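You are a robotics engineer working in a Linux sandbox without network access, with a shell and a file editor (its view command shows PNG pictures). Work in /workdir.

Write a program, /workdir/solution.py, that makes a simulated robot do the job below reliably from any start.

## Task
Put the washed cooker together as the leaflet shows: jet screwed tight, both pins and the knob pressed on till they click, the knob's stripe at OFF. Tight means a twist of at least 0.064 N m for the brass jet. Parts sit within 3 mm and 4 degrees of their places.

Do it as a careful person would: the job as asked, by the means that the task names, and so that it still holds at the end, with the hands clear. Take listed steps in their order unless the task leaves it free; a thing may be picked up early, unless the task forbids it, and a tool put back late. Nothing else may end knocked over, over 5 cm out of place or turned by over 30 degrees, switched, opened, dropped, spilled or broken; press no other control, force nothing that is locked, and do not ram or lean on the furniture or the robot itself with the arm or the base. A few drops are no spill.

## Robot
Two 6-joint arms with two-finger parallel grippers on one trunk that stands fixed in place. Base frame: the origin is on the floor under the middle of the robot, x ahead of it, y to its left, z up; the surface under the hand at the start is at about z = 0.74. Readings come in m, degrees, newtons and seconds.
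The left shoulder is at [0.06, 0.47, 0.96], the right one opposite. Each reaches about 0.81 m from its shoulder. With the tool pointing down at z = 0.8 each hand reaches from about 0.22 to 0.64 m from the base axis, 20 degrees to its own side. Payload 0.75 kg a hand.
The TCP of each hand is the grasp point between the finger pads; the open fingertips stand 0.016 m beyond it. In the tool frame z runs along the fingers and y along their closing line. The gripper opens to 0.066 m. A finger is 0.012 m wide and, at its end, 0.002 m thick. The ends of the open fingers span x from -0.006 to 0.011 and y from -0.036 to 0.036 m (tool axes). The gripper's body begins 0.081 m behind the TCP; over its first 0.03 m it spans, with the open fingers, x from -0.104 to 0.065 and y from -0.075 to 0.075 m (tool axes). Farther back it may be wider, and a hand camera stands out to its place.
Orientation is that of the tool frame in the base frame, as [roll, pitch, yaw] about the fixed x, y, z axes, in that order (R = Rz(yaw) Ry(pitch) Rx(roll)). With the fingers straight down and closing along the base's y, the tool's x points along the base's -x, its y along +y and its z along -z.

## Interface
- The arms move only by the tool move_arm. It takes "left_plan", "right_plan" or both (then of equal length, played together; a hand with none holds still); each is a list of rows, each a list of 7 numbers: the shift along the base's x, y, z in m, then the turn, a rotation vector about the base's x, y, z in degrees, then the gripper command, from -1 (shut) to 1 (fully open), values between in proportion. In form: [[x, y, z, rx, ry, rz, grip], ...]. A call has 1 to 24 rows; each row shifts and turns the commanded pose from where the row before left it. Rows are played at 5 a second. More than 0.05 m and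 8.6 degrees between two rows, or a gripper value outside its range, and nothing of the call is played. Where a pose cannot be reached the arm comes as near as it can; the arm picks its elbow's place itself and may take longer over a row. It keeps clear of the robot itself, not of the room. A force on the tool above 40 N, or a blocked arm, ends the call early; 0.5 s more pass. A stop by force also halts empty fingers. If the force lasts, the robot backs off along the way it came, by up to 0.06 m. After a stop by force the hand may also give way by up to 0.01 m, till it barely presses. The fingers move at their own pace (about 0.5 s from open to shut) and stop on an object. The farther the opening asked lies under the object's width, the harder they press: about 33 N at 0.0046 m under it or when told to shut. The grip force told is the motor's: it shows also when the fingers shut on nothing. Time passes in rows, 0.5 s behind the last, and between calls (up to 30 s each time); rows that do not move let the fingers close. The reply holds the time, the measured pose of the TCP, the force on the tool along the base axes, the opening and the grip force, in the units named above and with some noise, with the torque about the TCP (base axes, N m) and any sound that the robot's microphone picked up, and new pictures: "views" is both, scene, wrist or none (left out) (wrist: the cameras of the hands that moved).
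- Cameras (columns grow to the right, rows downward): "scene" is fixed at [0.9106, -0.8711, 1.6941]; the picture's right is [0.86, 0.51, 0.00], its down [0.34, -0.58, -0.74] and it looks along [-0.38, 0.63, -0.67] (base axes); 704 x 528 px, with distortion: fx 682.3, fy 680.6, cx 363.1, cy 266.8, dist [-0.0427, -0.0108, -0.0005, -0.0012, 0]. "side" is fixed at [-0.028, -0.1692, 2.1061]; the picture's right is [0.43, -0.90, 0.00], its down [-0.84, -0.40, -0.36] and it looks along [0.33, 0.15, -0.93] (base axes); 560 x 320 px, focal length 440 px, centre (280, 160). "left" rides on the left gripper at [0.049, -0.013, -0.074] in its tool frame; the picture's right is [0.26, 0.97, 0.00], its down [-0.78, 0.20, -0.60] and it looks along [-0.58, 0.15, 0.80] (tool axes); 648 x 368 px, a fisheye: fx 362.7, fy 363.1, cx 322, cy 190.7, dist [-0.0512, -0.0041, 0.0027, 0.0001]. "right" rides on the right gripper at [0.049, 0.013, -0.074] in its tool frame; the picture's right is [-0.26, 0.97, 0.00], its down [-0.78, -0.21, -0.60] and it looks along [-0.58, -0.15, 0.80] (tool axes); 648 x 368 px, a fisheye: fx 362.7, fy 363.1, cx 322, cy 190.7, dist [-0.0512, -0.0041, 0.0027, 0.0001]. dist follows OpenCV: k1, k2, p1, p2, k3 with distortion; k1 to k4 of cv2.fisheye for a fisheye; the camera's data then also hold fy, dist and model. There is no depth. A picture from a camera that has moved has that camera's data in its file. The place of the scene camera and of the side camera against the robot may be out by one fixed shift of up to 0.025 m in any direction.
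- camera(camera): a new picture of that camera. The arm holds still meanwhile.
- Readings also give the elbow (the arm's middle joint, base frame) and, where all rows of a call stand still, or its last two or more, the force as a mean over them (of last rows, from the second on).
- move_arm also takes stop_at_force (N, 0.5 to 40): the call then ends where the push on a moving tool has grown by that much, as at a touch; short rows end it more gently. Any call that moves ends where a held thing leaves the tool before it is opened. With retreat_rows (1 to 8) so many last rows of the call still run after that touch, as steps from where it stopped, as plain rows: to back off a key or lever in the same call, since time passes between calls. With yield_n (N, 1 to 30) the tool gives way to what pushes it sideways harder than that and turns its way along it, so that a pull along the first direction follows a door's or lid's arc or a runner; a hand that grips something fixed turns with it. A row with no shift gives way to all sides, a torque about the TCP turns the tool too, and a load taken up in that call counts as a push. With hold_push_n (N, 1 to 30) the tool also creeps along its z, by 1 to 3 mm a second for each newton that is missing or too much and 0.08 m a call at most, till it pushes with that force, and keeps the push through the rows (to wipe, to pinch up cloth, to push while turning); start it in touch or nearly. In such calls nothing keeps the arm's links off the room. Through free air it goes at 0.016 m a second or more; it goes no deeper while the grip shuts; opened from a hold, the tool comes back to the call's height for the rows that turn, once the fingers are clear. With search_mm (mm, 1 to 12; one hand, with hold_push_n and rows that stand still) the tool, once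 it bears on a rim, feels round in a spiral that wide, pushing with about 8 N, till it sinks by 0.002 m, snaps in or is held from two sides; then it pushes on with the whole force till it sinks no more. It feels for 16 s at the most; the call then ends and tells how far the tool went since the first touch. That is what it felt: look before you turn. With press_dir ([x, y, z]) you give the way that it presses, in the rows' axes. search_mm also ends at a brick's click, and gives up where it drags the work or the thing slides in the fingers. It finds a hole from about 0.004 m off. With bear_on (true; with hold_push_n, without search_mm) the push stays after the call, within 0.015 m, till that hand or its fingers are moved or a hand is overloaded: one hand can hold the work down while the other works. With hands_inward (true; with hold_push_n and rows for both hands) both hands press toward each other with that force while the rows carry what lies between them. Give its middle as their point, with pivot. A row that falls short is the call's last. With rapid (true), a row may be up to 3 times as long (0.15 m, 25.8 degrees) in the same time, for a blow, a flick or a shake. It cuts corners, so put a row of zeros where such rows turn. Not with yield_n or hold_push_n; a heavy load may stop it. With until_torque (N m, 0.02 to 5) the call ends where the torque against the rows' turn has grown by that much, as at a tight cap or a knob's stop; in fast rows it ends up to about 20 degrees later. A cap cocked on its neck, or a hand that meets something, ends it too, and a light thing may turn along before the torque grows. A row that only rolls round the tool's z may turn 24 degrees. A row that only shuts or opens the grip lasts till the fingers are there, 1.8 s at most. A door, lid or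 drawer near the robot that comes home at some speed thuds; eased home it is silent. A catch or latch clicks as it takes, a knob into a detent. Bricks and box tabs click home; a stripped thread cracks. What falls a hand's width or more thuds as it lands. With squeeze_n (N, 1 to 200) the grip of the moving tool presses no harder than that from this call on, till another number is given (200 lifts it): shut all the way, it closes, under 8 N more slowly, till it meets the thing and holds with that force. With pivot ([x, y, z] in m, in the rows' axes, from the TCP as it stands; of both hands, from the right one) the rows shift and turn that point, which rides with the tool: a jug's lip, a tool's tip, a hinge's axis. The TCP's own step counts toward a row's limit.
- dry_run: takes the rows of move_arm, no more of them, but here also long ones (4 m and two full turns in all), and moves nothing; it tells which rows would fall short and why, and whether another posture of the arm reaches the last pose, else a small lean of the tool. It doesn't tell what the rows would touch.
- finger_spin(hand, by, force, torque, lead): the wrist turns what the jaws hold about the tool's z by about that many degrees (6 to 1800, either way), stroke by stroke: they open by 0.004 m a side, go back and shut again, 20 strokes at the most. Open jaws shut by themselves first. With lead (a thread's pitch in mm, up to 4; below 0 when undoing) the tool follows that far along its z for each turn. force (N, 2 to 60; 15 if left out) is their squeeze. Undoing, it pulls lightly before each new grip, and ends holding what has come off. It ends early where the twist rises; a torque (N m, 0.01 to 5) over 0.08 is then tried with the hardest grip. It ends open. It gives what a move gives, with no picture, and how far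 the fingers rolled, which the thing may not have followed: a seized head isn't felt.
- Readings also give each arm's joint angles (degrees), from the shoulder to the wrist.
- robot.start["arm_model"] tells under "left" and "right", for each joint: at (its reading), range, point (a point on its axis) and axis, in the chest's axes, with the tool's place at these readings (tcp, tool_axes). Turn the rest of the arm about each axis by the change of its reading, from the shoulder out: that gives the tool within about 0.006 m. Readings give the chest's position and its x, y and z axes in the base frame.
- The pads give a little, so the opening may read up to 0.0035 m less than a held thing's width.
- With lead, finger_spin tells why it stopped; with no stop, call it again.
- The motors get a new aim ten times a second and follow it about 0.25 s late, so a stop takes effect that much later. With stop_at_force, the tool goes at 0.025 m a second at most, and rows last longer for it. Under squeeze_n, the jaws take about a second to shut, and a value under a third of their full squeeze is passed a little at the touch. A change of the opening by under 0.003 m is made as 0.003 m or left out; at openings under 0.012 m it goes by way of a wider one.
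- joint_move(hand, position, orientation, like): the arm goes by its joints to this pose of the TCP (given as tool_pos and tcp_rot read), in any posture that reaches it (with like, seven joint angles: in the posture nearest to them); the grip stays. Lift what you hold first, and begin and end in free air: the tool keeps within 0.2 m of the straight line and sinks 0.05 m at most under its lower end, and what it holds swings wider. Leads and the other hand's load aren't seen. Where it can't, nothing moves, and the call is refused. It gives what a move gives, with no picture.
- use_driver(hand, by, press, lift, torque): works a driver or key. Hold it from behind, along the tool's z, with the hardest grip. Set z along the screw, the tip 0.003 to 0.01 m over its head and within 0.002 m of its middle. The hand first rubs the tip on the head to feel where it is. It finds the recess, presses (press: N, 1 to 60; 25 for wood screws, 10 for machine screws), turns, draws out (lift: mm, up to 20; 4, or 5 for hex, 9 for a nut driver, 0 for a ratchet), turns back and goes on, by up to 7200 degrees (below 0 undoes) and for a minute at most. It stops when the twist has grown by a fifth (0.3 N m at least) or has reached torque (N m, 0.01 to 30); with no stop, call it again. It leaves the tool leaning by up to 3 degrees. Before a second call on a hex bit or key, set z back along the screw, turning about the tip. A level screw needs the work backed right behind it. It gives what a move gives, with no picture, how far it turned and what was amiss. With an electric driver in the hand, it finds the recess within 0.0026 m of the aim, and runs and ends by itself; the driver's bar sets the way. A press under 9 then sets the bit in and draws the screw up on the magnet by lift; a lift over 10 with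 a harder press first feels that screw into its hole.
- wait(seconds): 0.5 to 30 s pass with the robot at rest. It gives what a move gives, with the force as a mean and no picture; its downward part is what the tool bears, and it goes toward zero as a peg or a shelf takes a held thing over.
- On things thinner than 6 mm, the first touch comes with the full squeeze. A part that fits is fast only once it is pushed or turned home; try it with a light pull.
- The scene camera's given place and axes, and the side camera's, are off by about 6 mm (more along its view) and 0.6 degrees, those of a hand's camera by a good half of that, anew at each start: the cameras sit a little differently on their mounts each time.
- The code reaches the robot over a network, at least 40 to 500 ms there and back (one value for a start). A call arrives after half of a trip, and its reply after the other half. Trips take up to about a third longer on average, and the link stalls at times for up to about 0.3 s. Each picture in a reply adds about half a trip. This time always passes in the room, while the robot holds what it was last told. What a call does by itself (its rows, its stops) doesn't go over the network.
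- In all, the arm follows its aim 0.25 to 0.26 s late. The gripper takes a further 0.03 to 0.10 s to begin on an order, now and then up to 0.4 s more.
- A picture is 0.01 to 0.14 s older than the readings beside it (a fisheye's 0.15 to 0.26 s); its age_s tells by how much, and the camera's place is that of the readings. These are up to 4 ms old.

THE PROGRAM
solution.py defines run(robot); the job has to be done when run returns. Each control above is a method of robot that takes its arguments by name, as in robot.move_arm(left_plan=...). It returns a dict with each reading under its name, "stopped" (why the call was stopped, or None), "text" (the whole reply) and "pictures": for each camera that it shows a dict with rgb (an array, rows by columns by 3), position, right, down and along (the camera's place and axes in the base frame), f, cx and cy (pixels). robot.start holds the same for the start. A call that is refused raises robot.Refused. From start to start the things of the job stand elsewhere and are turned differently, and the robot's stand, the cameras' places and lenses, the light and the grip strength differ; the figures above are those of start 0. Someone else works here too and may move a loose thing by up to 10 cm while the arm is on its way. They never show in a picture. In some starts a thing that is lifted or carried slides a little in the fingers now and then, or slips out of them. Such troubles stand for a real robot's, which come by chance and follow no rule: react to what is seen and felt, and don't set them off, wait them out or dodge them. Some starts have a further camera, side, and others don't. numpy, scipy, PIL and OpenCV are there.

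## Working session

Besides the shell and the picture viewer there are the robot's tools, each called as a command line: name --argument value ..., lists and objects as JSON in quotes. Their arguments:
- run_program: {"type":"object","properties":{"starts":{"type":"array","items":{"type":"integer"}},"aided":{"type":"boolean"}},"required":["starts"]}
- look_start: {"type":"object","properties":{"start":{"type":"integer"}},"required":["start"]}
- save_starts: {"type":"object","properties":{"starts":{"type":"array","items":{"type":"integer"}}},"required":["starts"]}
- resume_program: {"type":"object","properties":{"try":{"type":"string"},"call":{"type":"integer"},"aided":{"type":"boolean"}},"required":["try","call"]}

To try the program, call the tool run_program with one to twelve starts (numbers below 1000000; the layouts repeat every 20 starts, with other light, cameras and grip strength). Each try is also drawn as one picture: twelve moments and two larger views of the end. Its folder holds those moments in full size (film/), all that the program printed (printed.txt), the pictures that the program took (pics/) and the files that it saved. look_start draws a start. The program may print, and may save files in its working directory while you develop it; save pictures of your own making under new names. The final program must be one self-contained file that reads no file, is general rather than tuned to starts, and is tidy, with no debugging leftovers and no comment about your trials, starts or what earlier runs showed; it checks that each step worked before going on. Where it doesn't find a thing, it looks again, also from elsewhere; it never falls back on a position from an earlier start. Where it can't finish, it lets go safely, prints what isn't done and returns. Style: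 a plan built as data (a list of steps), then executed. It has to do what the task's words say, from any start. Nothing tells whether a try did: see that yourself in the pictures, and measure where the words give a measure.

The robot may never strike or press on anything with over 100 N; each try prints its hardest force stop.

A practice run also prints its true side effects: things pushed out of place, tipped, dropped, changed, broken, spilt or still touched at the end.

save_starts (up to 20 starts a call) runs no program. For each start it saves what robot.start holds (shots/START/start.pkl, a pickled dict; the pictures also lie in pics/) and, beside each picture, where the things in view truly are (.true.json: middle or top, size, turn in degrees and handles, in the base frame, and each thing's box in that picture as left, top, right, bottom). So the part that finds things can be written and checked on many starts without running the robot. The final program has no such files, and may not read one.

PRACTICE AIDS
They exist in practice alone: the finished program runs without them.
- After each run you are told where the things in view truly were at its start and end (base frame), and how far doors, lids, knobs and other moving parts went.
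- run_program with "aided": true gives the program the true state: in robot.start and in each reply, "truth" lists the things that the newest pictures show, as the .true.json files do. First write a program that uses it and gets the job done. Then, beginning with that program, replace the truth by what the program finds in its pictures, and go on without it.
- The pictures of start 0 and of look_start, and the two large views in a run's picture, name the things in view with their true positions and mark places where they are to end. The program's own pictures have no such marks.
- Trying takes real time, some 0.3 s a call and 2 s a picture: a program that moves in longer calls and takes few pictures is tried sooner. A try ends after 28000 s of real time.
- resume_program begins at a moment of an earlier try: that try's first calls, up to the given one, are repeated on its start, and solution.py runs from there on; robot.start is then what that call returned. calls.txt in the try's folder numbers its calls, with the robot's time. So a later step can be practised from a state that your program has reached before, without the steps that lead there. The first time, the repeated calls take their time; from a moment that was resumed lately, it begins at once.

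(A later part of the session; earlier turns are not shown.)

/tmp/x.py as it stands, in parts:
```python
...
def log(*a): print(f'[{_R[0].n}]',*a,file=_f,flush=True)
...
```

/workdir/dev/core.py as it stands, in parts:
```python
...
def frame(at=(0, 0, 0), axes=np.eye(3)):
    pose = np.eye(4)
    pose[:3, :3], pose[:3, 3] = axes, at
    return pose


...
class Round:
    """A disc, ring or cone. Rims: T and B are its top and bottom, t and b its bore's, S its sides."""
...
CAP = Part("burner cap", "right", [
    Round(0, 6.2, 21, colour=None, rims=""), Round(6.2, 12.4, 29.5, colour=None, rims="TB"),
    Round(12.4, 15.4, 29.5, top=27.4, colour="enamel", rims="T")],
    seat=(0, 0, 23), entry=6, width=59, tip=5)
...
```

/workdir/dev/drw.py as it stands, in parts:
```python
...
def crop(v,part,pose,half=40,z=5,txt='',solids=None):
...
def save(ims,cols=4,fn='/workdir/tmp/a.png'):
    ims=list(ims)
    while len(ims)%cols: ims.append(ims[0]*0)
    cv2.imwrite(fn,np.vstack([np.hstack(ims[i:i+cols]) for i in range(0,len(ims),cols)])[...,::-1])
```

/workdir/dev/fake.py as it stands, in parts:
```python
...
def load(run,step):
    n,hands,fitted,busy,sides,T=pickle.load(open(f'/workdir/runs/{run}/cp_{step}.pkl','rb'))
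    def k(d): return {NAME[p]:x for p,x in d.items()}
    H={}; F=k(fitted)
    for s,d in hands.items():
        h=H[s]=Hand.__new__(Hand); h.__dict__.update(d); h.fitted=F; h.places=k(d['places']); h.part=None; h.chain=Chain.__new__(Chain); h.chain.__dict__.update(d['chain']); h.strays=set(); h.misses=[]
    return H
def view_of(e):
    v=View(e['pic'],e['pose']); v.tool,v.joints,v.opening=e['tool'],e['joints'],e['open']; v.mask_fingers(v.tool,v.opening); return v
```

```bash
cd /workdir; cat dev/spy.py dev/verdict.py dev/fake.py dev/drw.py; cut -c1-220 runs/044_start62/log.txt | tail -60
```

```text
# ================= development logging (never part of the final file)
import pickle, time, traceback, glob as _glob, os as _os
np.set_printoptions(suppress=True, linewidth=220, precision=1)
SHORT={'spare cooker body':'body','mixing tube':'tube','burner head':'head','brass burner crown':'crown','burner cap':'cap','drip ring':'ring','spare pan support':'supp','knob collar':'collar','brass jet':'jet','spare cooker knob':'knob','spark pin':'spark','flame sensor':'sensor','pin block':'block','pan support tray':'trayL','burner tray':'trayR','cooker leaflet':'leaf'}
NAME={'jet':JET,'tube':TUBE,'sensor':SENSOR,'spark':SPARK,'head':HEAD,'crown':CROWN,'cap':CAP,'ring':RING,'collar':COLLAR,'knob':KNOB,'supp':SUPPORT}
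KEY={p:n for n,p in NAME.items()}
TRUTH={}; LOG=[]; _f=open('log.txt','w'); _t0=time.time(); _R=[None]; _TAG=['']
def log(*a): print(f'[{_R[0].n}]',*a,file=_f,flush=True)
def note(reply):
    for t in reply.get('truth',[]) or []: TRUTH[SHORT.get(t['name'],t['name'])]=t
class Spy:
    def __init__(s,r): s.r=r; s.start=r.start; s.Refused=r.Refused; s.n=0; note(r.start); _R[0]=s
    def __getattr__(s,k):
        def f(**kw):
            out=getattr(s.r,k)(**kw); s.n+=1; note(out); s.last=out
            if out.get('stopped'): log('   STOP',out['stopped'][:80])
            if out.get('heard'): log('   HEARD',out['heard'])
            if 'out of reach' in out['text']: log('   SHORT',[l for l in out['text'].split('\n') if 'out of reach' in l])
            return out
        return f
def mm(g): return np.r_[g[:3]*1e3,g[3:]/DEG]
def tcooker():
    t=TRUTH['body']; return upright([*t['centre'][:2],COOKER_TOP],t['yaw']+90)@frame([24.7*MM,0,0])
def own(arm,part):
    t=TRUTH[KEY[part]]; return arm.cooker@inverse(tcooker())@upright([*t['centre'][:2],t['foot_top_z'][0]],t['yaw']+90)
def terr(arm,part,pose):
    if KEY[part] not in TRUTH or 'body' not in TRUTH: return ''
    o=own(arm,part); return f"T-err {(pose[:3,3]-o[:3,3])*1e3}"+(f" yaw {wrap(yaw_of(pose)-yaw_of(o),part.period):.0f}" if part.period else '')+f" Ttilt {TRUTH[KEY[part]]['tilt']}"
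def rel(part):
    if KEY[part] not in TRUTH or 'body' not in TRUTH: return ''
    t=TRUTH[KEY[part]]; p=carry(inverse(tcooker()),[*t['centre'][:2],t['foot_top_z'][0]])
    return f"T-seat {(p-part.seat)*1e3} yaw {wrap(t['yaw']-TRUTH['body']['yaw']):.0f} Ttilt {t['tilt']}"
def hook(owner,name,after=None,before=None):
    old=getattr(owner,name) if owner else globals()[name]
    def new(*a,**k):
        tag=_TAG[0]; _TAG[0]=name if name not in('look','look_at','settle','sink','dab','read','rest') else tag
        try:
            b=before(*a,**k) if before else None
            r=old(*a,**k)
        finally: _TAG[0]=tag
        if after: after(r,b,*a,**k)
        return r
    if owner: setattr(owner,name,new)
    else: globals()[name]=new
def _look(v,b,h):
    LOG.append(dict(n=_R[0].n,tag=_TAG[0],side=h.side,pic={k:x for k,x in v.picture.items() if k!='truth'},joints=v.joints,tool=v.tool,pose=v.pose,open=v.opening,truth=dict(TRUTH),cooker=h.cooker,part=KEY.get(h.part),held=h.held,step=_STEP[0],
        places={KEY[p]:x for p,x in h.places.items()},fitted=[KEY[p] for p in h.fitted]))
_STEP=['']
hook(Arm,'look',_look)
hook(Scout,'calibrate',lambda r,b,h: log(h.side,'calibrated',h.errors[:9]/DEG,h.errors[9:12]*1e3,h.errors[12:]/DEG,'cooker',h.cooker[:2,3]*1e3,round(yaw_of(h.cooker),1)))
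hook(Scout,'survey',lambda r,b,h,parts,*a: [log('  survey',KEY[p],(h.places[p][:3,3]*1e3,terr(h,p,h.places[p])) if p in h.places else 'NONE') for p in parts])
hook(Scout,'find',lambda r,b,h,p: log('  found',h.side,h.places[p][:3,3]*1e3,terr(h,p,h.places[p]),'looks',len(LOG)-b),lambda h,p:len(LOG))
hook(Scout,'find_cooker',lambda r,b,h: log('  find_cooker',h.side,mm(gap(b,h.cooker))),lambda h:h.cooker)
_FIT=[None]
def _lastfit(r,b,*a,**k): _FIT[0]=r; _FITS.append(r)
_FITS=[]
hook(None,'fit_shape',_lastfit)
def shares(b): return ' '.join(f'{f.matched:.0f}/{f.share:.2f}' for f in _FITS[b:][:3])
def nf(*a,**k): del _FITS[:]; return 0
hook(Scout,'see_cooker',lambda r,b,h,*a: log('  see_cooker',r,mm(gap(b,h.cooker)),shares(0)),lambda h,*a:(nf(),h.cooker)[1])
hook(Hand,'pick',None,lambda h,v,p,lean,turn,skew: log('  pick lean',lean,'skew',skew,'azimuth',round(wrap(facing(grasp_pose(p,h.places[p],turn,lean)))),'radial',round(h.azimuth(h.places[p][:3,3])),'facing',round(heading((h.cooker[:3,:3]@h.bearing)[:,1])-90),'radial',round(h.azimuth(h.seat(p)[:3,3]))) or nf())
_SP=[]
hook(Scout,'examine',lambda r,b,h,p,g: log('    examine',len(r[0]),f'{r[1].merit:.2f} {r[1].share:.2f} at',p.middle(r[1].pose)*1e3,'tilt',round(tilt_of(r[1].pose)),round(heading(r[1].pose[:3,2]))))
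hook(Scout,'guesses',lambda r,b,h,views,p,near,within,*a: _STEP[0] and log('    guesses',len(a),within,[(np.round(p.middle(x)*1e3).astype(int).tolist(),round(tilt_of(x))) for x in r],f'{time.time()-b:.0f}s'),lambda *a:time.time())
def _held0(h,v):
    s=shares(0) if _TAG[0]=='x' else ''; nf(); return h.held
hook(Hand,'see_held',lambda r,b,h,v: log('  held',mm(gap(b,h.held)),shares(0),len(_FITS),'open',round(h.opening*1e3,1),terr(h,h.part,v.tool@h.held)),_held0)
hook(Arm,'sink',lambda r,b,h,pose,*a,**k: log('  sink',mm(gap(pose,h.tool)),'F',h.reply[h.side+'_contact_force'],shares(0) if not h.part else rel(h.part)))
hook(Arm,'settle',lambda r,b,h,pose,*a,**k: log('  settle',_R[0].n-b,mm(gap(pose,h.tool))),lambda *a,**k:_R[0].n)
hook(None,'dab',lambda r,b,h,point: log('  dab at',about('z',h.azimuth(point)).T@(point-h.seat(h.part)[:3,3])*1e3,'->',r*1e3,rel(h.part)))
hook(Hand,'let_go',None,lambda h:log('  before let go',about('z',h.azimuth(h.foot)).T@(h.foot-h.seat(h.part)[:3,3])*1e3,'push',h.push[2]))
hook(Hand,'leave',lambda r,b,h,p: log('  left',b,'->',rel(p)),lambda h,p:rel(p))
def _rest(r,b,h,*a,**k):
    if k.get('push') is not None and h.part: log('    push',h.push[2],about('z',h.azimuth(h.foot)).T@(h.foot-h.seat(h.part)[:3,3])*1e3,'rot',about('z',h.azimuth(h.foot)).T@gap(h.aim,h.tool)[3:]/DEG,'F',h.reply[h.side+'_contact_force'],rel(h.part))
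hook(Arm,'rest',_rest)
_OP=[]
hook(Arm,'read',lambda r,b,h,reply:_OP.append((h.opening*1e3,reply[h.side+'_torque'][2])))
def _tw0(*a): del _OP[:]; return TRUTH.get('jet',{}).get('yaw',0)
hook(None,'stroke',lambda r,b,h,grasp,first: log('  stroke',first,r,np.array(_OP)[1:,0],'T',np.round(np.array(_OP)[1:,1]*100).astype(int),'turned',wrap(TRUTH.get('jet',{}).get('yaw',0)-b),rel(JET)),_tw0)
def _insp(r,b,h,p,asides):
    g=gap(h.seat(p),r.pose); log('  inspect',h.cooker[:3,:3].T@g[:3]*1e3,h.cooker[:3,:3].T@g[3:]/DEG,f'{r.matched:.0f}/{r.share:.2f}','cooker',shares(0)[:15],'|',rel(p))
hook(Hand,'inspect',_insp,nf)
hook(Hand,'recover',None,lambda h,keep: log('  RECOVER',traceback.format_exc().strip().split('\n')[-1][19:110],TRUTH.get(KEY.get(h.part)) if 'left the tool' in h.reply['text'] else ''))
hook(None,'next_leg',lambda r,b,*a: log('  leg',round(r.cost),r.hand.side,'seat' if r.goal.pose is None else (r.goal.pose[:3,3]*1e3,round(tilt_of(r.goal.pose)),r.goal.taker.side),r[3:4],f'{time.time()-b:.0f}s'),lambda *a:time.time())
def _pack(job):
    def k(d): return {KEY[p]:x for p,x in d.items()}
    hands={s:{**{a:b for a,b in h.__dict__.items() if a not in('robot','fitted','places','part','chain','strays','misses')},'chain':h.chain.__dict__,'places':k(h.places),'part':KEY.get(h.part)} for s,h in job.hands.items()}
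    return _R[0].n,hands,k(job.fitted),job.busy.side,{KEY[p]:h.side for p,h in job.keepers.items()},dict(TRUTH)
def key(step): return KEY[step[1]]+('R' if step.if_needed else {'tighten':'T','straighten':'S'}.get(step[0].__name__,''))
def _step0(job,step,count):
    if count or _STEP[0]==key(step): return log('  again',key(step),count)
    _STEP[0]=key(step); log('STEP',_STEP[0],f'{time.time()-_t0:.0f}s'); _os.path.exists(f'cp_{_STEP[0]}.pkl') or pickle.dump(_pack(job),open(f'cp_{_STEP[0]}.pkl','wb')); pickle.dump(LOG,open('log.pkl','wb'))
hook(Job,'attempt',None,_step0)
_run=run
def run(robot):
    robot=Spy(robot)
    try:
        keys=[key(s) for s in PLAN]
        if UNTIL: del PLAN[keys.index(UNTIL)+1:]
        if RESUME:
            n,hands,fitted,busy,sides,T=pickle.load(open(f'/workdir/runs/{RESUME[0]}/cp_{RESUME[1]}.pkl','rb')); robot.n=n; TRUTH.update(T)
            def k(d): return {NAME[p]:x for p,x in d.items()}
            job=Job.__new__(Job); job.fitted=k(fitted); job.hands={}; job.pending=PLAN[keys.index(RESUME[1]):]
            for s,d in hands.items():
                h=job.hands[s]=Hand.__new__(Hand); h.sounds=[]; h.adrift=False; h.__dict__.update(d); h.robot=robot; h.fitted=job.fitted; h.places=k(d['places']); h.part=NAME.get(d['part']); h.chain=Chain.__new__(Chain); h.chain.__dict__.update(d['chain']); h.strays=set(); h.misses=[]
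            job.busy=job.hands[busy]; job.keepers={NAME[p]:job.hands[s] for p,s in sides.items()}
            job.work(); job.finish(); log('PENDING',[key(s) for s in job.pending])
        else: _run(robot)
    except Exception:
        log('CRASH',traceback.format_exc()); print(traceback.format_exc()[-120:])
    finally:
        log('END',f'{time.time()-_t0:.0f}s'); pickle.dump(LOG,open('log.pkl','wb'))
import pickle,glob,sys,numpy as np
from core import *
NAME={'jet':JET,'tube':TUBE,'sensor':SENSOR,'spark':SPARK,'head':HEAD,'crown':CROWN,'cap':CAP,'ring':RING,'collar':COLLAR,'knob':KNOB,'supp':SUPPORT}
def verdict(pat):
    for d in sorted(glob.glob(f'/workdir/runs/{pat}*')):
        try: L=pickle.load(open(d+'/log.pkl','rb')); T=L[-1]['truth']; b=T['body']
        except Exception: print(d[-12:],'no log'); continue
        C=upright([*b['centre'][:2],COOKER_TOP],b['yaw']+90)@frame([24.7*MM,0,0]); o=''
        for n,p in NAME.items():
            if n not in T: continue
            t=T[n]; q=(carry(inverse(C),[*t['centre'][:2],t['foot_top_z'][0]])-p.seat)*1e3; y=wrap(t['yaw']-b['yaw'],p.period) if n in('knob','supp') else 0
            bad=flat(q)>3 or abs(q[2])>2.5 or t['tilt']>3 or abs(y)>3
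            if bad or n in('sensor','spark','knob','supp'): o+=f" {n}{'!' if bad else ''} {flat(q):.0f}/{q[2]:.0f}/t{t['tilt']}"+(f'/y{y:.0f}' if n in('knob','supp') else '')
        print(d.split('/')[-1],o)
import pickle,numpy as np,time
from core import *
NAME={'jet':JET,'tube':TUBE,'sensor':SENSOR,'spark':SPARK,'head':HEAD,'crown':CROWN,'cap':CAP,'ring':RING,'collar':COLLAR,'knob':KNOB,'supp':SUPPORT}
KEY={p:n for n,p in NAME.items()}
def load(run,step):
    n,hands,fitted,busy,sides,T=pickle.load(open(f'/workdir/runs/{run}/cp_{step}.pkl','rb'))
    def k(d): return {NAME[p]:x for p,x in d.items()}
    H={}; F=k(fitted)
    for s,d in hands.items():
        h=H[s]=Hand.__new__(Hand); h.__dict__.update(d); h.fitted=F; h.places=k(d['places']); h.part=None; h.chain=Chain.__new__(Chain); h.chain.__dict__.update(d['chain']); h.strays=set(); h.misses=[]
    return H
def view_of(e):
    v=View(e['pic'],e['pose']); v.tool,v.joints,v.opening=e['tool'],e['joints'],e['open']; v.mask_fingers(v.tool,v.opening); return v
import cv2,numpy as np
from core import *
def crop(v,part,pose,half=40,z=5,txt='',solids=None):
    c=v.project(part.middle(pose)).astype(int)
    im=np.pad(v.rgb,((300,300),(300,300),(0,0)))[c[1]+300-half:c[1]+300+half,c[0]+300-half:c[0]+300+half]
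    if im.shape[:2]!=(2*half,2*half): im=np.zeros((2*half,2*half,3),np.uint8)
    im=cv2.resize(im,None,fx=z,fy=z,interpolation=cv2.INTER_CUBIC)
    pts,_=edges_of(solids or part.solids)(v,pose)
    for p in v.project(carry(pose,pts)):
        q=((p-c+half+0.5)*z-0.5).astype(int); cv2.circle(im,tuple(q.tolist()),1,(255,0,0),-1)
    cv2.putText(im,txt,(3,14),0,0.45,(0,0,255),1)
    return im
def save(ims,cols=4,fn='/workdir/tmp/a.png'):
    ims=list(ims)
    while len(ims)%cols: ims.append(ims[0]*0)
    cv2.imwrite(fn,np.vstack([np.hstack(ims[i:i+cols]) for i in range(0,len(ims),cols)])[...,::-1])
[385]     examine 2 0.58 0.58 at [435.7 -58.6 841. ] tilt 0 -139
[385]   found right [435.7 -58.6 833.3] T-err [1.2 0.8 0.3] Ttilt 0 looks 2
[385]   leg 34 right seat (0,) 1s
[385]   pick lean 0 skew 0 azimuth 24 radial 48 facing 48 radial 48
[388]   settle 2 [-0.1  0.2  0.2  0.   0.1 -0.3]
[394]   sink [ 0.6  0.5  1.9  0.3 -0.4 -0. ] F [0.8, 1.7, 3.0] 106/0.63 306/0.59
[399]     push 2.0 [-0.2 -1.1 10.5] rot [-0.3  0.7 -0. ] F [-1.8, -1.5, -4.5] T-seat [-0.7 -3.   9.5] yaw 158 Ttilt 1
[402]   held [ 0.7 -0.1  0.2 -0.   0.2 -0. ] 109/0.65 76/0.47 76/0.47 21 open 57.5 T-err [1.2 1.8 1.1] Ttilt 1
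[405]   held [ 0.1  0.  -0.1 -0.2  0.3  0. ] 108/0.64 87/0.52 90/0.54 21 open 57.5 T-err [0.2 1.2 0.7] Ttilt 1
[405]   see_cooker True [ 0.   0.1  0.   0.   0.  -0.4] 172/0.62
[408]   settle 3 [ 0.3 -0.4  0.6 -0.1 -0.   0. ]
[411]   sink [ 0.7  0.9  2.2  0.4 -0.3  0.4] F [3.8, 4.2, 7.8] T-seat [ 0.3 -1.   1.5] yaw -178 Ttilt 1
[411]   before let go [0.9 0.1 2.1] push 0.0
[414]   left T-seat [ 0.3 -1.   1.5] yaw -178 Ttilt 1 -> T-seat [ 0.3 -1.   0.5] yaw -178 Ttilt 0
[420]   inspect [-0.3 -0.2  1.3] [ 2.6 -6.1  0. ] 172/0.51 cooker 182/0.59 193/0. | T-seat [ 0.3 -1.   0.5] yaw -178 Ttilt 0
[426]   inspect [-0.6 -0.3  2. ] [ 3.4 -6.4 -0. ] 181/0.54 cooker 197/0.67 188/0. | T-seat [ 0.3 -1.   0.5] yaw -178 Ttilt 0
[426]   RECOVER  the burner cap sits askew 
[429]   again cap 4
[435]   inspect [-0.2 -0.4  1.5] [ 0.3 -7.3 -0. ] 176/0.52 cooker 154/0.56 195/0. | T-seat [ 0.3 -1.   0.5] yaw -178 Ttilt 0
[441]   inspect [-0.8 -0.5  2.2] [ 2.1 -5.4  0. ] 183/0.55 cooker 197/0.66 170/0. | T-seat [ 0.3 -1.   0.5] yaw -178 Ttilt 0
[441]   truth {'centre': [0.435, -0.059, 0.84], 'yaw': 92.0, 'tilt': 0, 'foot_top_z': [0.833, 0.848]}
[447]     examine 2 0.57 0.57 at [435.1 -58.9 840.8] tilt 0 -65
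[447]   found right [435.1 -58.9 833.1] T-err [0.6 1.5 0.1] Ttilt 0 looks 2
[447]   leg 34 right seat (0,) 2s
[447]   pick lean 0 skew 0 azimuth 24 radial 48 facing 48 radial 48
[451]   settle 3 [ 0.   0.3  0.6 -0.  -0.1 -0.1]
[457]   sink [-0.1  0.2 -0.7  0.2 -0.2 -0.1] F [2.2, 3.8, 1.8] 106/0.63 300/0.58
[462]     push 2.0 [ 0.5 -0.9 10.9] rot [-0.4  0.3  0. ] F [3.3, 3.6, -4.0] T-seat [ 0.3 -1.  10.5] yaw -178 Ttilt 0
[465]   held [ 0.1  0.  -0.1 -0.   0.3  0. ] 110/0.65 1 open 57.8 T-err [0.6 1.3 0. ] Ttilt 1
[468]   held [ 0.1  0.  -0.1 -0.1  0.2  0. ] 105/0.62 83/0.50 84/0.50 21 open 57.8 T-err [0.3 1.2 1.5] Ttilt 1
[468]   see_cooker True [0.3 0.2 0.  0.  0.  0.3] 174/0.63
[473]   settle 5 [-0.2  0.3  0.  -0.   0.  -0.1]
[476]   sink [ 0.6  0.8  1.2  0.5 -0.5  0.3] F [2.6, 2.1, 3.7] T-seat [0.3 0.  0.5] yaw -154 Ttilt 1
[476]   before let go [0.8 0.1 1.2] push 0.0
[479]   left T-seat [0.3 0.  0.5] yaw -154 Ttilt 1 -> T-seat [-0.7 -1.   0.5] yaw -154 Ttilt 0
[485]   inspect [-0.3 -0.2  1. ] [ 2.8 -7.9  0. ] 175/0.52 cooker 214/0.61 192/0. | T-seat [-0.7 -1.   0.5] yaw -154 Ttilt 0
[491]   inspect [-0.8 -0.4  1.8] [ 3.2 -7.3  0. ] 178/0.54 cooker 196/0.67 210/0. | T-seat [-0.7 -1.   0.5] yaw -154 Ttilt 0
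[491]   RECOVER  the burner cap sits askew 
[494]   again cap 5
[500]   inspect [-0.5 -0.4  1.2] [ 2.  -6.5 -0. ] 172/0.51 cooker 177/0.55 193/0. | T-seat [-0.7 -1.   0.5] yaw -154 Ttilt 0
[506]   inspect [-0.9 -0.5  1.9] [ 3.  -5.9 -0. ] 178/0.54 cooker 193/0.66 194/0. | T-seat [-0.7 -1.   0.5] yaw -154 Ttilt 0
[506]   truth {'centre': [0.434, -0.059, 0.84], 'yaw': 116.0, 'tilt': 0, 'foot_top_z': [0.833, 0.848]}
[512]     examine 2 0.54 0.54 at [434.4 -59.1 841.1] tilt 0 -87
[512]   found right [434.4 -59.1 833.4] T-err [0.6 1.1 0.4] Ttilt 0 looks 2
[512]   leg 33 right seat (0,) 1s
[512]   pick lean 0 skew 0 azimuth 24 radial 48 facing 48 radial 48
[515]   settle 2 [ 0.2  0.5  0.1  0.1 -0.   0.1]
[521]   sink [ 0.8  0.3  1.9  0.3 -0.4  0.1] F [1.2, 0.7, 2.3] 111/0.65 291/0.57
[526]     push 2.0 [-1.5 -0.8 10.4] rot [-0.3  0.7  0.1] F [2.3, 2.4, -4.1] T-seat [-1.7 -3.   9.5] yaw -154 Ttilt 1
[529]   held [ 0.8 -0.   0.2 -0.   0.6  0. ] 108/0.64 79/0.48 79/0.48 21 open 58.0 T-err [0.2 0.4 0.6] Ttilt 1
[532]   held [ 0.1 -0.  -0.1 -0.1  0.2  0. ] 108/0.64 79/0.48 80/0.48 21 open 58.0 T-err [0.3 1.1 0.7] Ttilt 1
[532]   see_cooker True [-0.2 -0.2  0.   0.   0.   0.1] 158/0.60
[535]   settle 3 [-0.3  0.3 -0.3  0.   0.1  0.1]
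[538]   sink [ 0.3  0.1  1.   0.3 -0.3  0.2] F [4.6, 4.7, 5.0] T-seat [-0.7 -1.   0.5] yaw -130 Ttilt 1
[538]   before let go [ 0.1 -0.2  0.9] push 0.0
[541]   left T-seat [-0.7 -1.   0.5] yaw -130 Ttilt 1 -> T-seat [-0.7 -1.   0.5] yaw -130 Ttilt 0
[547]   inspect [-0.6 -0.4  1.2] [ 3.2 -6.8  0. ] 177/0.53 cooker 180/0.59 201/0. | T-seat [-0.7 -1.   0.5] yaw -130 Ttilt 0
[553]   inspect [-0.7 -0.5  1.5] [ 3.  -6.9  0. ] 179/0.54 cooker 209/0.69 183/0. | T-seat [-0.7 -1.   0.5] yaw -130 Ttilt 0
[553]   RECOVER  the burner cap sits askew 
[558] END 1021s
```

```bash
cd /workdir; cat src/b_shapes.py src/c_view.py
```

```text
# ---------------------------------------------------------------- shapes (sizes in mm)

SKIN = 0.35 * MM


def line(a, b, step):
    """Points along a straight edge, and its direction at each."""
    count = max(1, int(np.linalg.norm(b - a) / step))
    return a + (b - a) * ((np.arange(count) + 0.5) / count)[:, None], np.tile(unit(b - a), (count, 1))


def slab(points, eye, low, high):
    """The stretch (0 to 1) of each sight line that runs between two heights."""
    if high - low < 2 * SKIN:
        return np.zeros((2, len(points)))
    rise = eye[2] - points[:, 2]
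    rise = np.where(abs(rise) < 1e-9, 1e-9, rise)
    a, b = (low + SKIN - points[:, 2]) / rise, (high - SKIN - points[:, 2]) / rise
    return np.maximum(np.minimum(a, b), 0), np.minimum(np.maximum(a, b), 1)


class Round:
    """A disc, ring or cone. Rims: T and B are its top and bottom, t and b its bore's, S its sides."""

    def __init__(self, low, high, radius, bore=0, top=None, at=(0, 0), colour="grey", rims="TBtbS"):
        self.low, self.high, self.radius, self.bore = low * MM, high * MM, radius * MM, bore * MM
        self.top = self.radius if top is None else top * MM
        self.at, self.colour, self.rims = np.r_[at, 0] * MM, colour, rims

    def circle(self, radius, height, step):
        count = int(np.clip(2 * np.pi * radius / step, 10, 72))
        angle = np.arange(count) * 2 * np.pi / count
        out = np.c_[np.cos(angle), np.sin(angle), np.zeros(count)]
        return self.at + radius * out + height * UP, np.cross(UP, out)

    def moved(self, by):
        twin = copy.copy(self)
        twin.at, twin.low, twin.high = self.at + by * [1, 1, 0], self.low + by[2], self.high + by[2]
        return twin

    def edges(self, eye, step):
        rims = dict(T=(self.top, self.high), B=(self.radius, self.low),
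                    t=(self.bore, self.high), b=(self.bore, self.low))
        found = [self.circle(*rim, step) for key, rim in rims.items() if key in self.rims and rim[0]]
        away = eye - self.at
        if "S" in self.rims and flat(away) > 1.5 * self.radius:
            for side in (-1, 1):
                out = about("z", heading(away) + side * np.arccos(self.radius / flat(away)) / DEG)[:, 0]
                found.append(line(self.at + self.radius * out + self.low * UP,
                                  self.at + self.top * out + self.high * UP, step))
        return found

    def skin(self, step):
        levels = (0.25, 0.75)
        top = [self.circle(self.bore + k * (self.top - self.bore), self.high, step)[0] for k in levels]
        wall = [self.circle(self.radius + k * (self.top - self.radius),
                            self.low + k * (self.high - self.low), step)[0] for k in levels]
        return np.vstack(top + wall)

    def distance(self, points):
        out = np.linalg.norm((points - self.at)[:, :2], axis=1)
        return np.max([out - self.radius, self.bore - out, points[:, 2] - self.high, self.low - points[:, 2]], 0)

    def hides(self, points, eye):
        first, last = slab(points, eye, self.low, self.high)
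        start, way = (points - self.at)[:, :2], (eye - points)[:, :2]
        nearest = np.clip(-(start * way).sum(1) / ((way * way).sum(1) + 1e-12), first, last)
        near, a, b = (np.linalg.norm(start + way * t[:, None], axis=1) for t in (nearest, first, last))
        return (first < last) & (near < min(self.radius, self.top) - SKIN) & (np.maximum(a, b) > self.bore + SKIN)


class Prism:
    """An upright prism on a convex outline that runs anticlockwise."""

    def __init__(self, low, high, outline, colour="grey", rims="TBS"):
        self.low, self.high, self.colour, self.rims = low * MM, high * MM, colour, rims
        self.corners = np.c_[outline, np.zeros(len(outline))] * MM
        self.next, self.radius = np.roll(self.corners, -1, 0), np.linalg.norm(self.corners, axis=1).max()

    def moved(self, by):
        return Prism((self.low + by[2]) / MM, (self.high + by[2]) / MM, (self.corners + by)[:, :2] / MM, self.colour, self.rims)

    def edges(self, eye, step):
        found = []
        for a, b in zip(self.corners, self.next):
            low, high = self.low * UP, self.high * UP
            ends = dict(T=(a + high, b + high), B=(a + low, b + low), S=(a + low, a + high))
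            found += [line(*ends[key], max(step, np.linalg.norm(b - a) / 40)) for key in self.rims]
        return found

    def skin(self, step):
        middle = self.corners.mean(0)
        rim = np.vstack([line(a, b, step)[0] for a, b in zip(self.corners, self.next)])
        return np.vstack([(rim + middle) / 2 + self.high * UP, rim + (self.low + self.high) / 2 * UP])

    def distance(self, points):
        sides = [(points - a) @ unit(np.cross(b - a, UP)) for a, b in zip(self.corners, self.next)]
        return np.max(sides + [points[:, 2] - self.high, self.low - points[:, 2]], 0)

    def hides(self, points, eye):
        first, last = slab(points, eye, self.low, self.high)
        for a, b in zip(self.corners, self.next):
            out = unit(np.cross(b - a, UP))
            outside, rate = (points - a) @ out + SKIN, (eye - points) @ out
            crossing = -outside / np.where(abs(rate) < 1e-9, 1e-9, rate)
            first = np.where(rate < 0, np.maximum(first, crossing), first)
            last = np.where(rate < 0, last, np.minimum(last, crossing))
        return first < last


def box(x0, x1, y0, y1, yaw=0):
    return np.array([(x0, y0), (x1, y0), (x1, y1), (x0, y1)]) @ about("z", yaw)[:2, :2].T


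def polygon(radius, sides):
    return np.array([about("z", k * 360 / sides)[:2, 0] * radius for k in range(sides)])


def hidden(solids, pose, points, eye):
    """Which points the solids, standing at pose, hide from the eye."""
    back = inverse(pose)
    points, eye = carry(back, points), carry(back, eye)
    return np.any([solid.hides(points, eye) for solid in solids], 0)


def outline(solids, pose, eye, step):
    """The visible edges of the solids, in their own frame: points and directions."""
    eye = carry(inverse(pose), eye)
    edges = [edge for solid in solids for edge in solid.edges(eye, step)]
    points, ways = (np.vstack(column) for column in zip(*edges))
    seen = np.flatnonzero(~hidden(solids, np.eye(4), points, eye))
    if lies(pose):      # rims that are seen edge-on would count many times over
        cells = np.round(points[seen] @ np.linalg.svd(eye[None])[2][1:].T / step)
        seen = seen[np.unique(cells, axis=0, return_index=True)[1]]
    return points[seen], ways[seen]


# ---------------------------------------------------------------- pictures

# One finger in the tool frame (mm; y counts from its inner face): its crisp edges, and its bulk.
FINGER_EDGES = np.array([[(7.2, 0, 15.5), (-0.9, 0, 15.5)],
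                         [(-2.5, 0.2, 13.1), (-11.3, 2.6, -11.6)],
                         [(8.3, 3.2, 13.9), (11.7, 9.8, -2.4)]]) * MM
FINGER_BULK = [np.array(points) * MM for points in (
    [(8, 0, 15.5), (8, 2.6, 15.5), (-1.7, 0, 15.5), (-1.7, 2.6, 15.5), (16, 18, -22),
     (17, 0, -48), (17, 24, -48), (-24, 6, -48), (-24, 24, -48)],
    [(10 + 12 * np.cos(a), y, -44 + 12 * np.sin(a)) for a in np.arange(12) * np.pi / 6 for y in (8, 38)],
    [(x, y, -48) for x in (-30, 5) for y in (10, 55)])]

# For each colour: the least and the most yellowness, redness and brightness that it shows.
COLOURS = dict(brass=[(0.125, 0, 0.2), (1, 0.13, 2)], copper=[(0.03, 0.12, 0.1), (0.16, 1, 2)],
               red=[(-0.06, 0.09, 0.1), (0.04, 1, 2)], white=[(-0.05, -0.05, 0.72), (0.05, 0.04, 2)],
               grey=[(-0.06, -0.06, 0.25), (0.04, 0.03, 0.92)], black=[(-0.08, -0.08, -1), (0.05, 0.04, 0.6)],
               shade=[(-0.08, -0.08, -1), (0.12, 0.1, 0.64)], enamel=[(-0.08, -0.08, -1), (0.05, 0.04, 0.85)],
               ceramic=[(-0.05, -0.05, 0.4), (0.05, 0.06, 2)])


def on_fingers(points, opening):
    """Points of one finger, laid on both."""
    return [(points + [0, opening / 2, 0]) * [1, side, 1] for side in (1, -1)]


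def sample(image, pixels):
    """The image at these pixels, and 0 outside it."""
    grid = np.asarray(pixels, np.float32).reshape(-1, 2)
    count = len(grid)
    grid = np.pad(grid, ((0, -count % 256), (0, 0))).reshape(-1, 256, 2)
    values = cv2.remap(image, grid, None, cv2.INTER_LINEAR)
    return values.reshape(-1, *image.shape[2:])[:count].reshape(*np.shape(pixels)[:-1], *image.shape[2:])


class View:
    """A picture of a hand's fisheye camera, taken from a known pose."""

    def __init__(self, picture, pose):
        self.picture, self.rgb, self.pose = picture, picture["rgb"], pose
        self.focal = np.array([picture["f"], picture["fy"]])
        self.centre = np.array([picture["cx"], picture["cy"]])
        self.dist = np.array(picture["dist"][:4])
        self.image = cv2.GaussianBlur(self.rgb.astype(np.float32), (0, 0), 0.7)
        self.free = np.pad(np.ones(np.array(self.rgb.shape[:2]) - 4, np.float32), 2)
        self.blockers, self.maps = [], {}

    @property
    def eye(self):
        return self.pose[:3, 3]

    def bend(self, angle):
        return 1 + angle ** 2 * np.polyval(self.dist[::-1], angle ** 2)

    def project(self, points):
        local = (points - self.eye) @ self.pose[:3, :3]
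        off = np.hypot(local[..., 0], local[..., 1]) + 1e-12
        angle = np.minimum(np.arctan2(off, local[..., 2]), 1.5)
        return local[..., :2] * (angle * self.bend(angle) / off)[..., None] * self.focal + self.centre

    def ray(self, pixels):
        off = (np.asarray(pixels, float) - self.centre) / self.focal
        angle = bent = np.linalg.norm(off, axis=-1, keepdims=True) + 1e-12
        for _ in range(8):
            angle = bent / self.bend(angle)
        return np.concatenate([off / bent * np.sin(angle), np.cos(angle)], -1) @ self.pose[:3, :3].T

    def on_level(self, pixels, height):
        ray = self.ray(pixels)
        return self.eye + ray * ((height - self.eye[2]) / np.minimum(ray[..., 2:], -1e-3))

    def mask_fingers(self, tool, opening):
        for bulk in FINGER_BULK:
            for finger in on_fingers(bulk, opening):
                between = np.linspace(0, 1, 9)[:, None, None, None]
                cloud = (finger[:, None] * between + finger[None] * (1 - between)).reshape(-1, 3)
                hull = cv2.convexHull(np.round(self.project(carry(tool, cloud))).astype(np.int32))
                cv2.fillConvexPoly(self.free, hull, 0)
                cv2.polylines(self.free, [hull], True, 0, 4)

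    def sees(self, points):
        seen = sample(self.free, self.project(points)) > 0.99
        for solids, pose in self.blockers:
            seen &= ~hidden(solids, pose, points, self.eye)
        return seen

    def across(self, points, ways):
        """Where edge points fall in the picture, and the direction across each edge."""
        pixels = self.project(points)
        along = unit(self.project(points + ways * 0.1 * MM) - pixels)
        return pixels, along[..., ::-1] * [1, -1]

    def find_edges(self, pixels, normals, reach):
        """For each point: how far along its normal the likeliest edge lies, and how clear it is."""
        steps = np.arange(-reach - 1.5, reach + 1.51, 0.5)
        comb = pixels[:, None] + normals[:, None] * steps[:, None]
        along = (normals[:, ::-1] * [1, -1])[:, None]
        profile = sum(sample(self.image, comb + k * along) for k in (-1, 0, 1)) / 3
        free = sample(self.free, comb) > 0.99
        slope = np.linalg.norm(profile[:, 2:] - profile[:, :-2], axis=2)
        slope *= 140 / (40 + (profile[:, 2:] + profile[:, :-2]).mean(2) / 2)
        left, middle, right = slope[:, :-2], slope[:, 1:-1], slope[:, 2:]
        peak = (middle >= left) & (middle > right) & free[:, :-4] & free[:, 4:]
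        merit = peak * np.minimum(middle, 25 + middle / 10) * np.exp(-(steps[2:-2] / reach) ** 2)
        best = np.arange(len(pixels)), merit.argmax(1)
        curve = np.minimum(left[best] - 2 * middle[best] + right[best], -1e-6)
        offset = steps[2:-2][best[1]] + np.clip(0.25 * (left[best] - right[best]) / curve, -0.25, 0.25)
        return offset, np.clip((middle[best] - 3) / 10, 0, 1) * peak[best]

    def grain(self, blur):
        """The direction and strength of the picture's edges, spread over blur pixels."""
        if blur not in self.maps:
            gain = 17 / (40 + self.image.mean(2, keepdims=True))
            dx, dy = (cv2.Sobel(self.image, -1, *order) * gain for order in ((1, 0), (0, 1)))
            grain = np.dstack([(dx * dx - dy * dy).sum(2), 2 * (dx * dy).sum(2)])
            grain *= (self.free / ((dx * dx + dy * dy).sum(2) + 50))[..., None]
            self.maps[blur] = cv2.GaussianBlur(grain, (0, 0), blur)
        return self.maps[blur]

    def scan(self, points, ways, shifts, blur):
        """For each shift of these edges: how well the picture's edges run along them, to within blur pixels."""
        x, y = self.across(points + shifts.mean(0), ways)[1].T
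        grain = sample(self.grain(blur), self.project(points + shifts[:, None]))
        return (grain * np.c_[x * x - y * y, 2 * x * y]).sum(2).mean(1)

    def clutter(self, points):
        """How much of the picture at these points is edges, from 0 to 1."""
        return (np.linalg.norm(sample(self.grain(1.6), self.project(points)), axis=1) * self.sees(points)).mean()

    def hue(self, colour):
        red, green, blue = self.image.transpose(2, 0, 1)
        total = red + green + blue + 20
        tones = np.dstack([(green - blue) / total, (red - green) / total, total / np.percentile(total, 90)])
        low, high = np.array(COLOURS[colour])
        return np.clip(np.minimum(tones - low, high - tones) / [0.03, 0.03, 0.2] + 0.5, 0, 1).prod(2)

    def dots(self):
        """How clearly each pixel has a small dark spot beside it."""
        found = 0
        for blur in (1.3, 2.6):
            smooth = cv2.GaussianBlur(np.log(self.image.mean(2) + 30), (0, 0), blur)
            xx, yy, xy = (cv2.Sobel(smooth, -1, *order) for order in ((2, 0), (0, 2), (1, 1)))
            found = np.maximum(found, (xx + yy - np.hypot(xx - yy, 2 * xy)) * blur ** 2)
        return cv2.dilate(np.clip(2.5 * found - 0.4, 0, 1) * cv2.erode(self.free, np.ones((7, 7))), np.ones((15, 15)))

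    def tint(self, colour):
        """How well each pixel has this colour, from 0 to 1."""
        if colour not in self.maps:
            self.maps[colour] = ((self.dots() if colour == "dotted" else self.hue(colour)) * self.free).astype(np.float32)
        return self.maps[colour]

    def colour_match(self, solids, pose, shifts=np.zeros((1, 3))):
        """For each shift of the solids: how well the picture has their colours."""
        found, shown = 0, 1e-3
        for solid in solids:
            if solid.colour:
                points = carry(pose, solid.skin(max(3 * MM, solid.radius / 2)))
                points = points[~hidden(solids, pose, points, self.eye)]
                if len(points):
                    pixels = self.project(points + shifts[:, None])
                    found = found + sample(self.tint(solid.colour), pixels).sum(1)
                    shown = shown + sample(self.free, pixels).sum(1)
        return found / shown + np.zeros(len(shifts))


class Fit:
    """A shape's pose as pictures show it."""

    def __init__(self, pose, matched=0.0, expected=0, information=None):
        self.pose, self.matched, self.expected, self.information = pose, matched, expected, information
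        self.share = self.merit = matched / max(expected, 12)


def fit_edges(views, edges_of, pose, sigma, reaches, start=None):
    """Moves a shape till its edges lie on those in the pictures; sigma is how far the pose may be off.

    edges_of(view, pose) gives the edges that should show; reaches are the search widths in pixels.
    """
    sigma = np.asarray(sigma)
    loose = sigma if sigma.ndim == 2 else np.diag(sigma)
    twist = np.zeros(6) if start is None else np.linalg.lstsq(loose, gap(pose, start), rcond=None)[0]
    fit = Fit(pose)
    for reach in reaches:
        now = nudged(pose, loose @ twist)
        offsets, weights, slopes = [], [], []
        for view in views:
            points, ways = edges_of(view, now)
            points, ways = carry(now, points), ways @ now[:3, :3].T
            seen = view.sees(points)
            if not seen.any():
                continue
            points = points[seen]
            pixels, normals = view.across(points, ways[seen])
            offset, weight = view.find_edges(pixels, normals, reach)
            rate = np.stack([((view.project(points + 0.1 * MM * axis) - pixels) * normals).sum(1)
                             for axis in np.eye(3)], 1) / (0.1 * MM)
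            offsets.append(offset)
            weights.append(weight)
            slopes.append(np.c_[rate, np.cross(points - now[:3, 3], rate)])
        if not offsets:
            return Fit(pose)
        offset, weight, slope = np.concatenate(offsets), np.concatenate(weights), np.vstack(slopes)
        scale, step = max(reach / 4, 0.7), np.zeros(6)
        for soft in (3, 2, 1.5, 1, 1):
            miss = offset - slope @ loose @ step
            trust = weight / (1 + (miss / (soft * scale)) ** 2) / (1.5 * scale) ** 2
            information = slope.T @ (slope * trust[:, None])
            step = np.linalg.solve(loose.T @ information @ loose + np.eye(6),
                                   loose.T @ slope.T @ (trust * offset) - twist)
        miss = offset - slope @ loose @ step
        twist = twist + step
        fit = Fit(nudged(pose, loose @ twist), (weight * np.exp(-miss ** 2 / 2)).sum(), len(miss), information)
    return fit


def edges_of(solids):
    def edges(view, pose):
        pixel = np.linalg.norm(view.eye - pose[:3, 3]) / view.focal[0]
        return outline(solids, pose, view.eye, 3.5 * pixel)
    return edges


def fit_shape(views, solids, pose, sigma, reaches=(6, 4, 3, 2.5, 2), start=None):
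    return fit_edges(views, edges_of(solids), pose, sigma, reaches, start)


def lattice(step, *halves):
    """Shifts, step apart, out to these half widths along x, y and z."""
    ticks = [np.arange(-int(half / step), int(half / step) + 1) * step for half in halves]
    return np.stack(np.meshgrid(*ticks), -1).reshape(-1, 3)


def peaks(places, scores, apart, count):
    """Indices of the best scores whose places lie apart."""
    scores, found = np.array(scores, float), []
    while len(found) < count and np.isfinite(scores).any():
        found.append(scores.argmax())
        scores[np.linalg.norm(places - places[found[-1]], axis=1) < apart] = -np.inf
    return found
```

```bash
cd /workdir/dev; cat ../src/*.py > core.py; python3 - <<'EOF'
from fake import *; from drw import *
L=pickle.load(open('/workdir/runs/044_start62/log.pkl','rb'))
E=[e for e in L if e['tag']=='inspect' and e['step']=='cap'][:4]
ims=[]
for e in E:
    v=view_of(e); seat=e['cooker']@frame(CAP.seat)
    ims.append(crop(v,CAP,seat,half=110,z=3,solids=CAP.solids[:0]+[Round(0,0.1,1)]))
for e in E[:2]:
    v=view_of(e); seat=e['cooker']@frame(CAP.seat)
    ims.append(crop(v,CAP,seat,half=110,z=3))
save(ims,3)
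EOF
grep -h "inspect" /workdir/runs/04[34]_start*/log.txt | wc -l; cd /workdir/runs; for d in 04[34]_start*; do echo $d $(awk '/STEP cap/{f=1} /STEP ring/{f=0} f&&/inspect/' $d/log.txt | cut -c1-70 | head -2); done
```

```text
151
043_start117 [631] inspect [0.6 0.2 0.5] [-0.8 0.6 -0. ] 240/0.75 cooker 253/0.7
043_start45 [596] inspect [-0.3 -0.6 0.1] [-1.3 1.2 -0. ] 219/0.71 cooker 263/
043_start50 [551] inspect [0.2 0.6 0.3] [-0.4 0.9 -0. ] 227/0.70 cooker 305/0.7
043_start51 [550] inspect [ 0.3 -0.2 0.2] [-1. 0.6 0. ] 225/0.72 cooker 262/
043_start52
043_start58 [556] inspect [ 0.2 -0.2 -0. ] [ 0.6 0.5 -0. ] 221/0.72 cooker 352/
044_start53 [940] inspect [0.5 0.4 0. ] [-0.3 0.5 0. ] 220/0.68 cooker 286/0.6
044_start54
044_start55
044_start56 [327] inspect [1.3 0.4 2.5] [-0.9 -0.1 -0. ] 178/0.57 cooker 168/0.6
044_start59
044_start61
044_start62 [234] inspect [-0.4 0.2 1.6] [ 3.5 -5.8 -0. ] 174/0.52 cooker 195/ [240] inspect [-0.7 0. 2.3] [ 4.4 -5.8 0. ] 182/0.54 cooker 204/
044_start63 [331] inspect [0.5 0.2 0.7] [-0.5 0.4 -0. ] 223/0.68 cooker 303/0.6
044_start72
```

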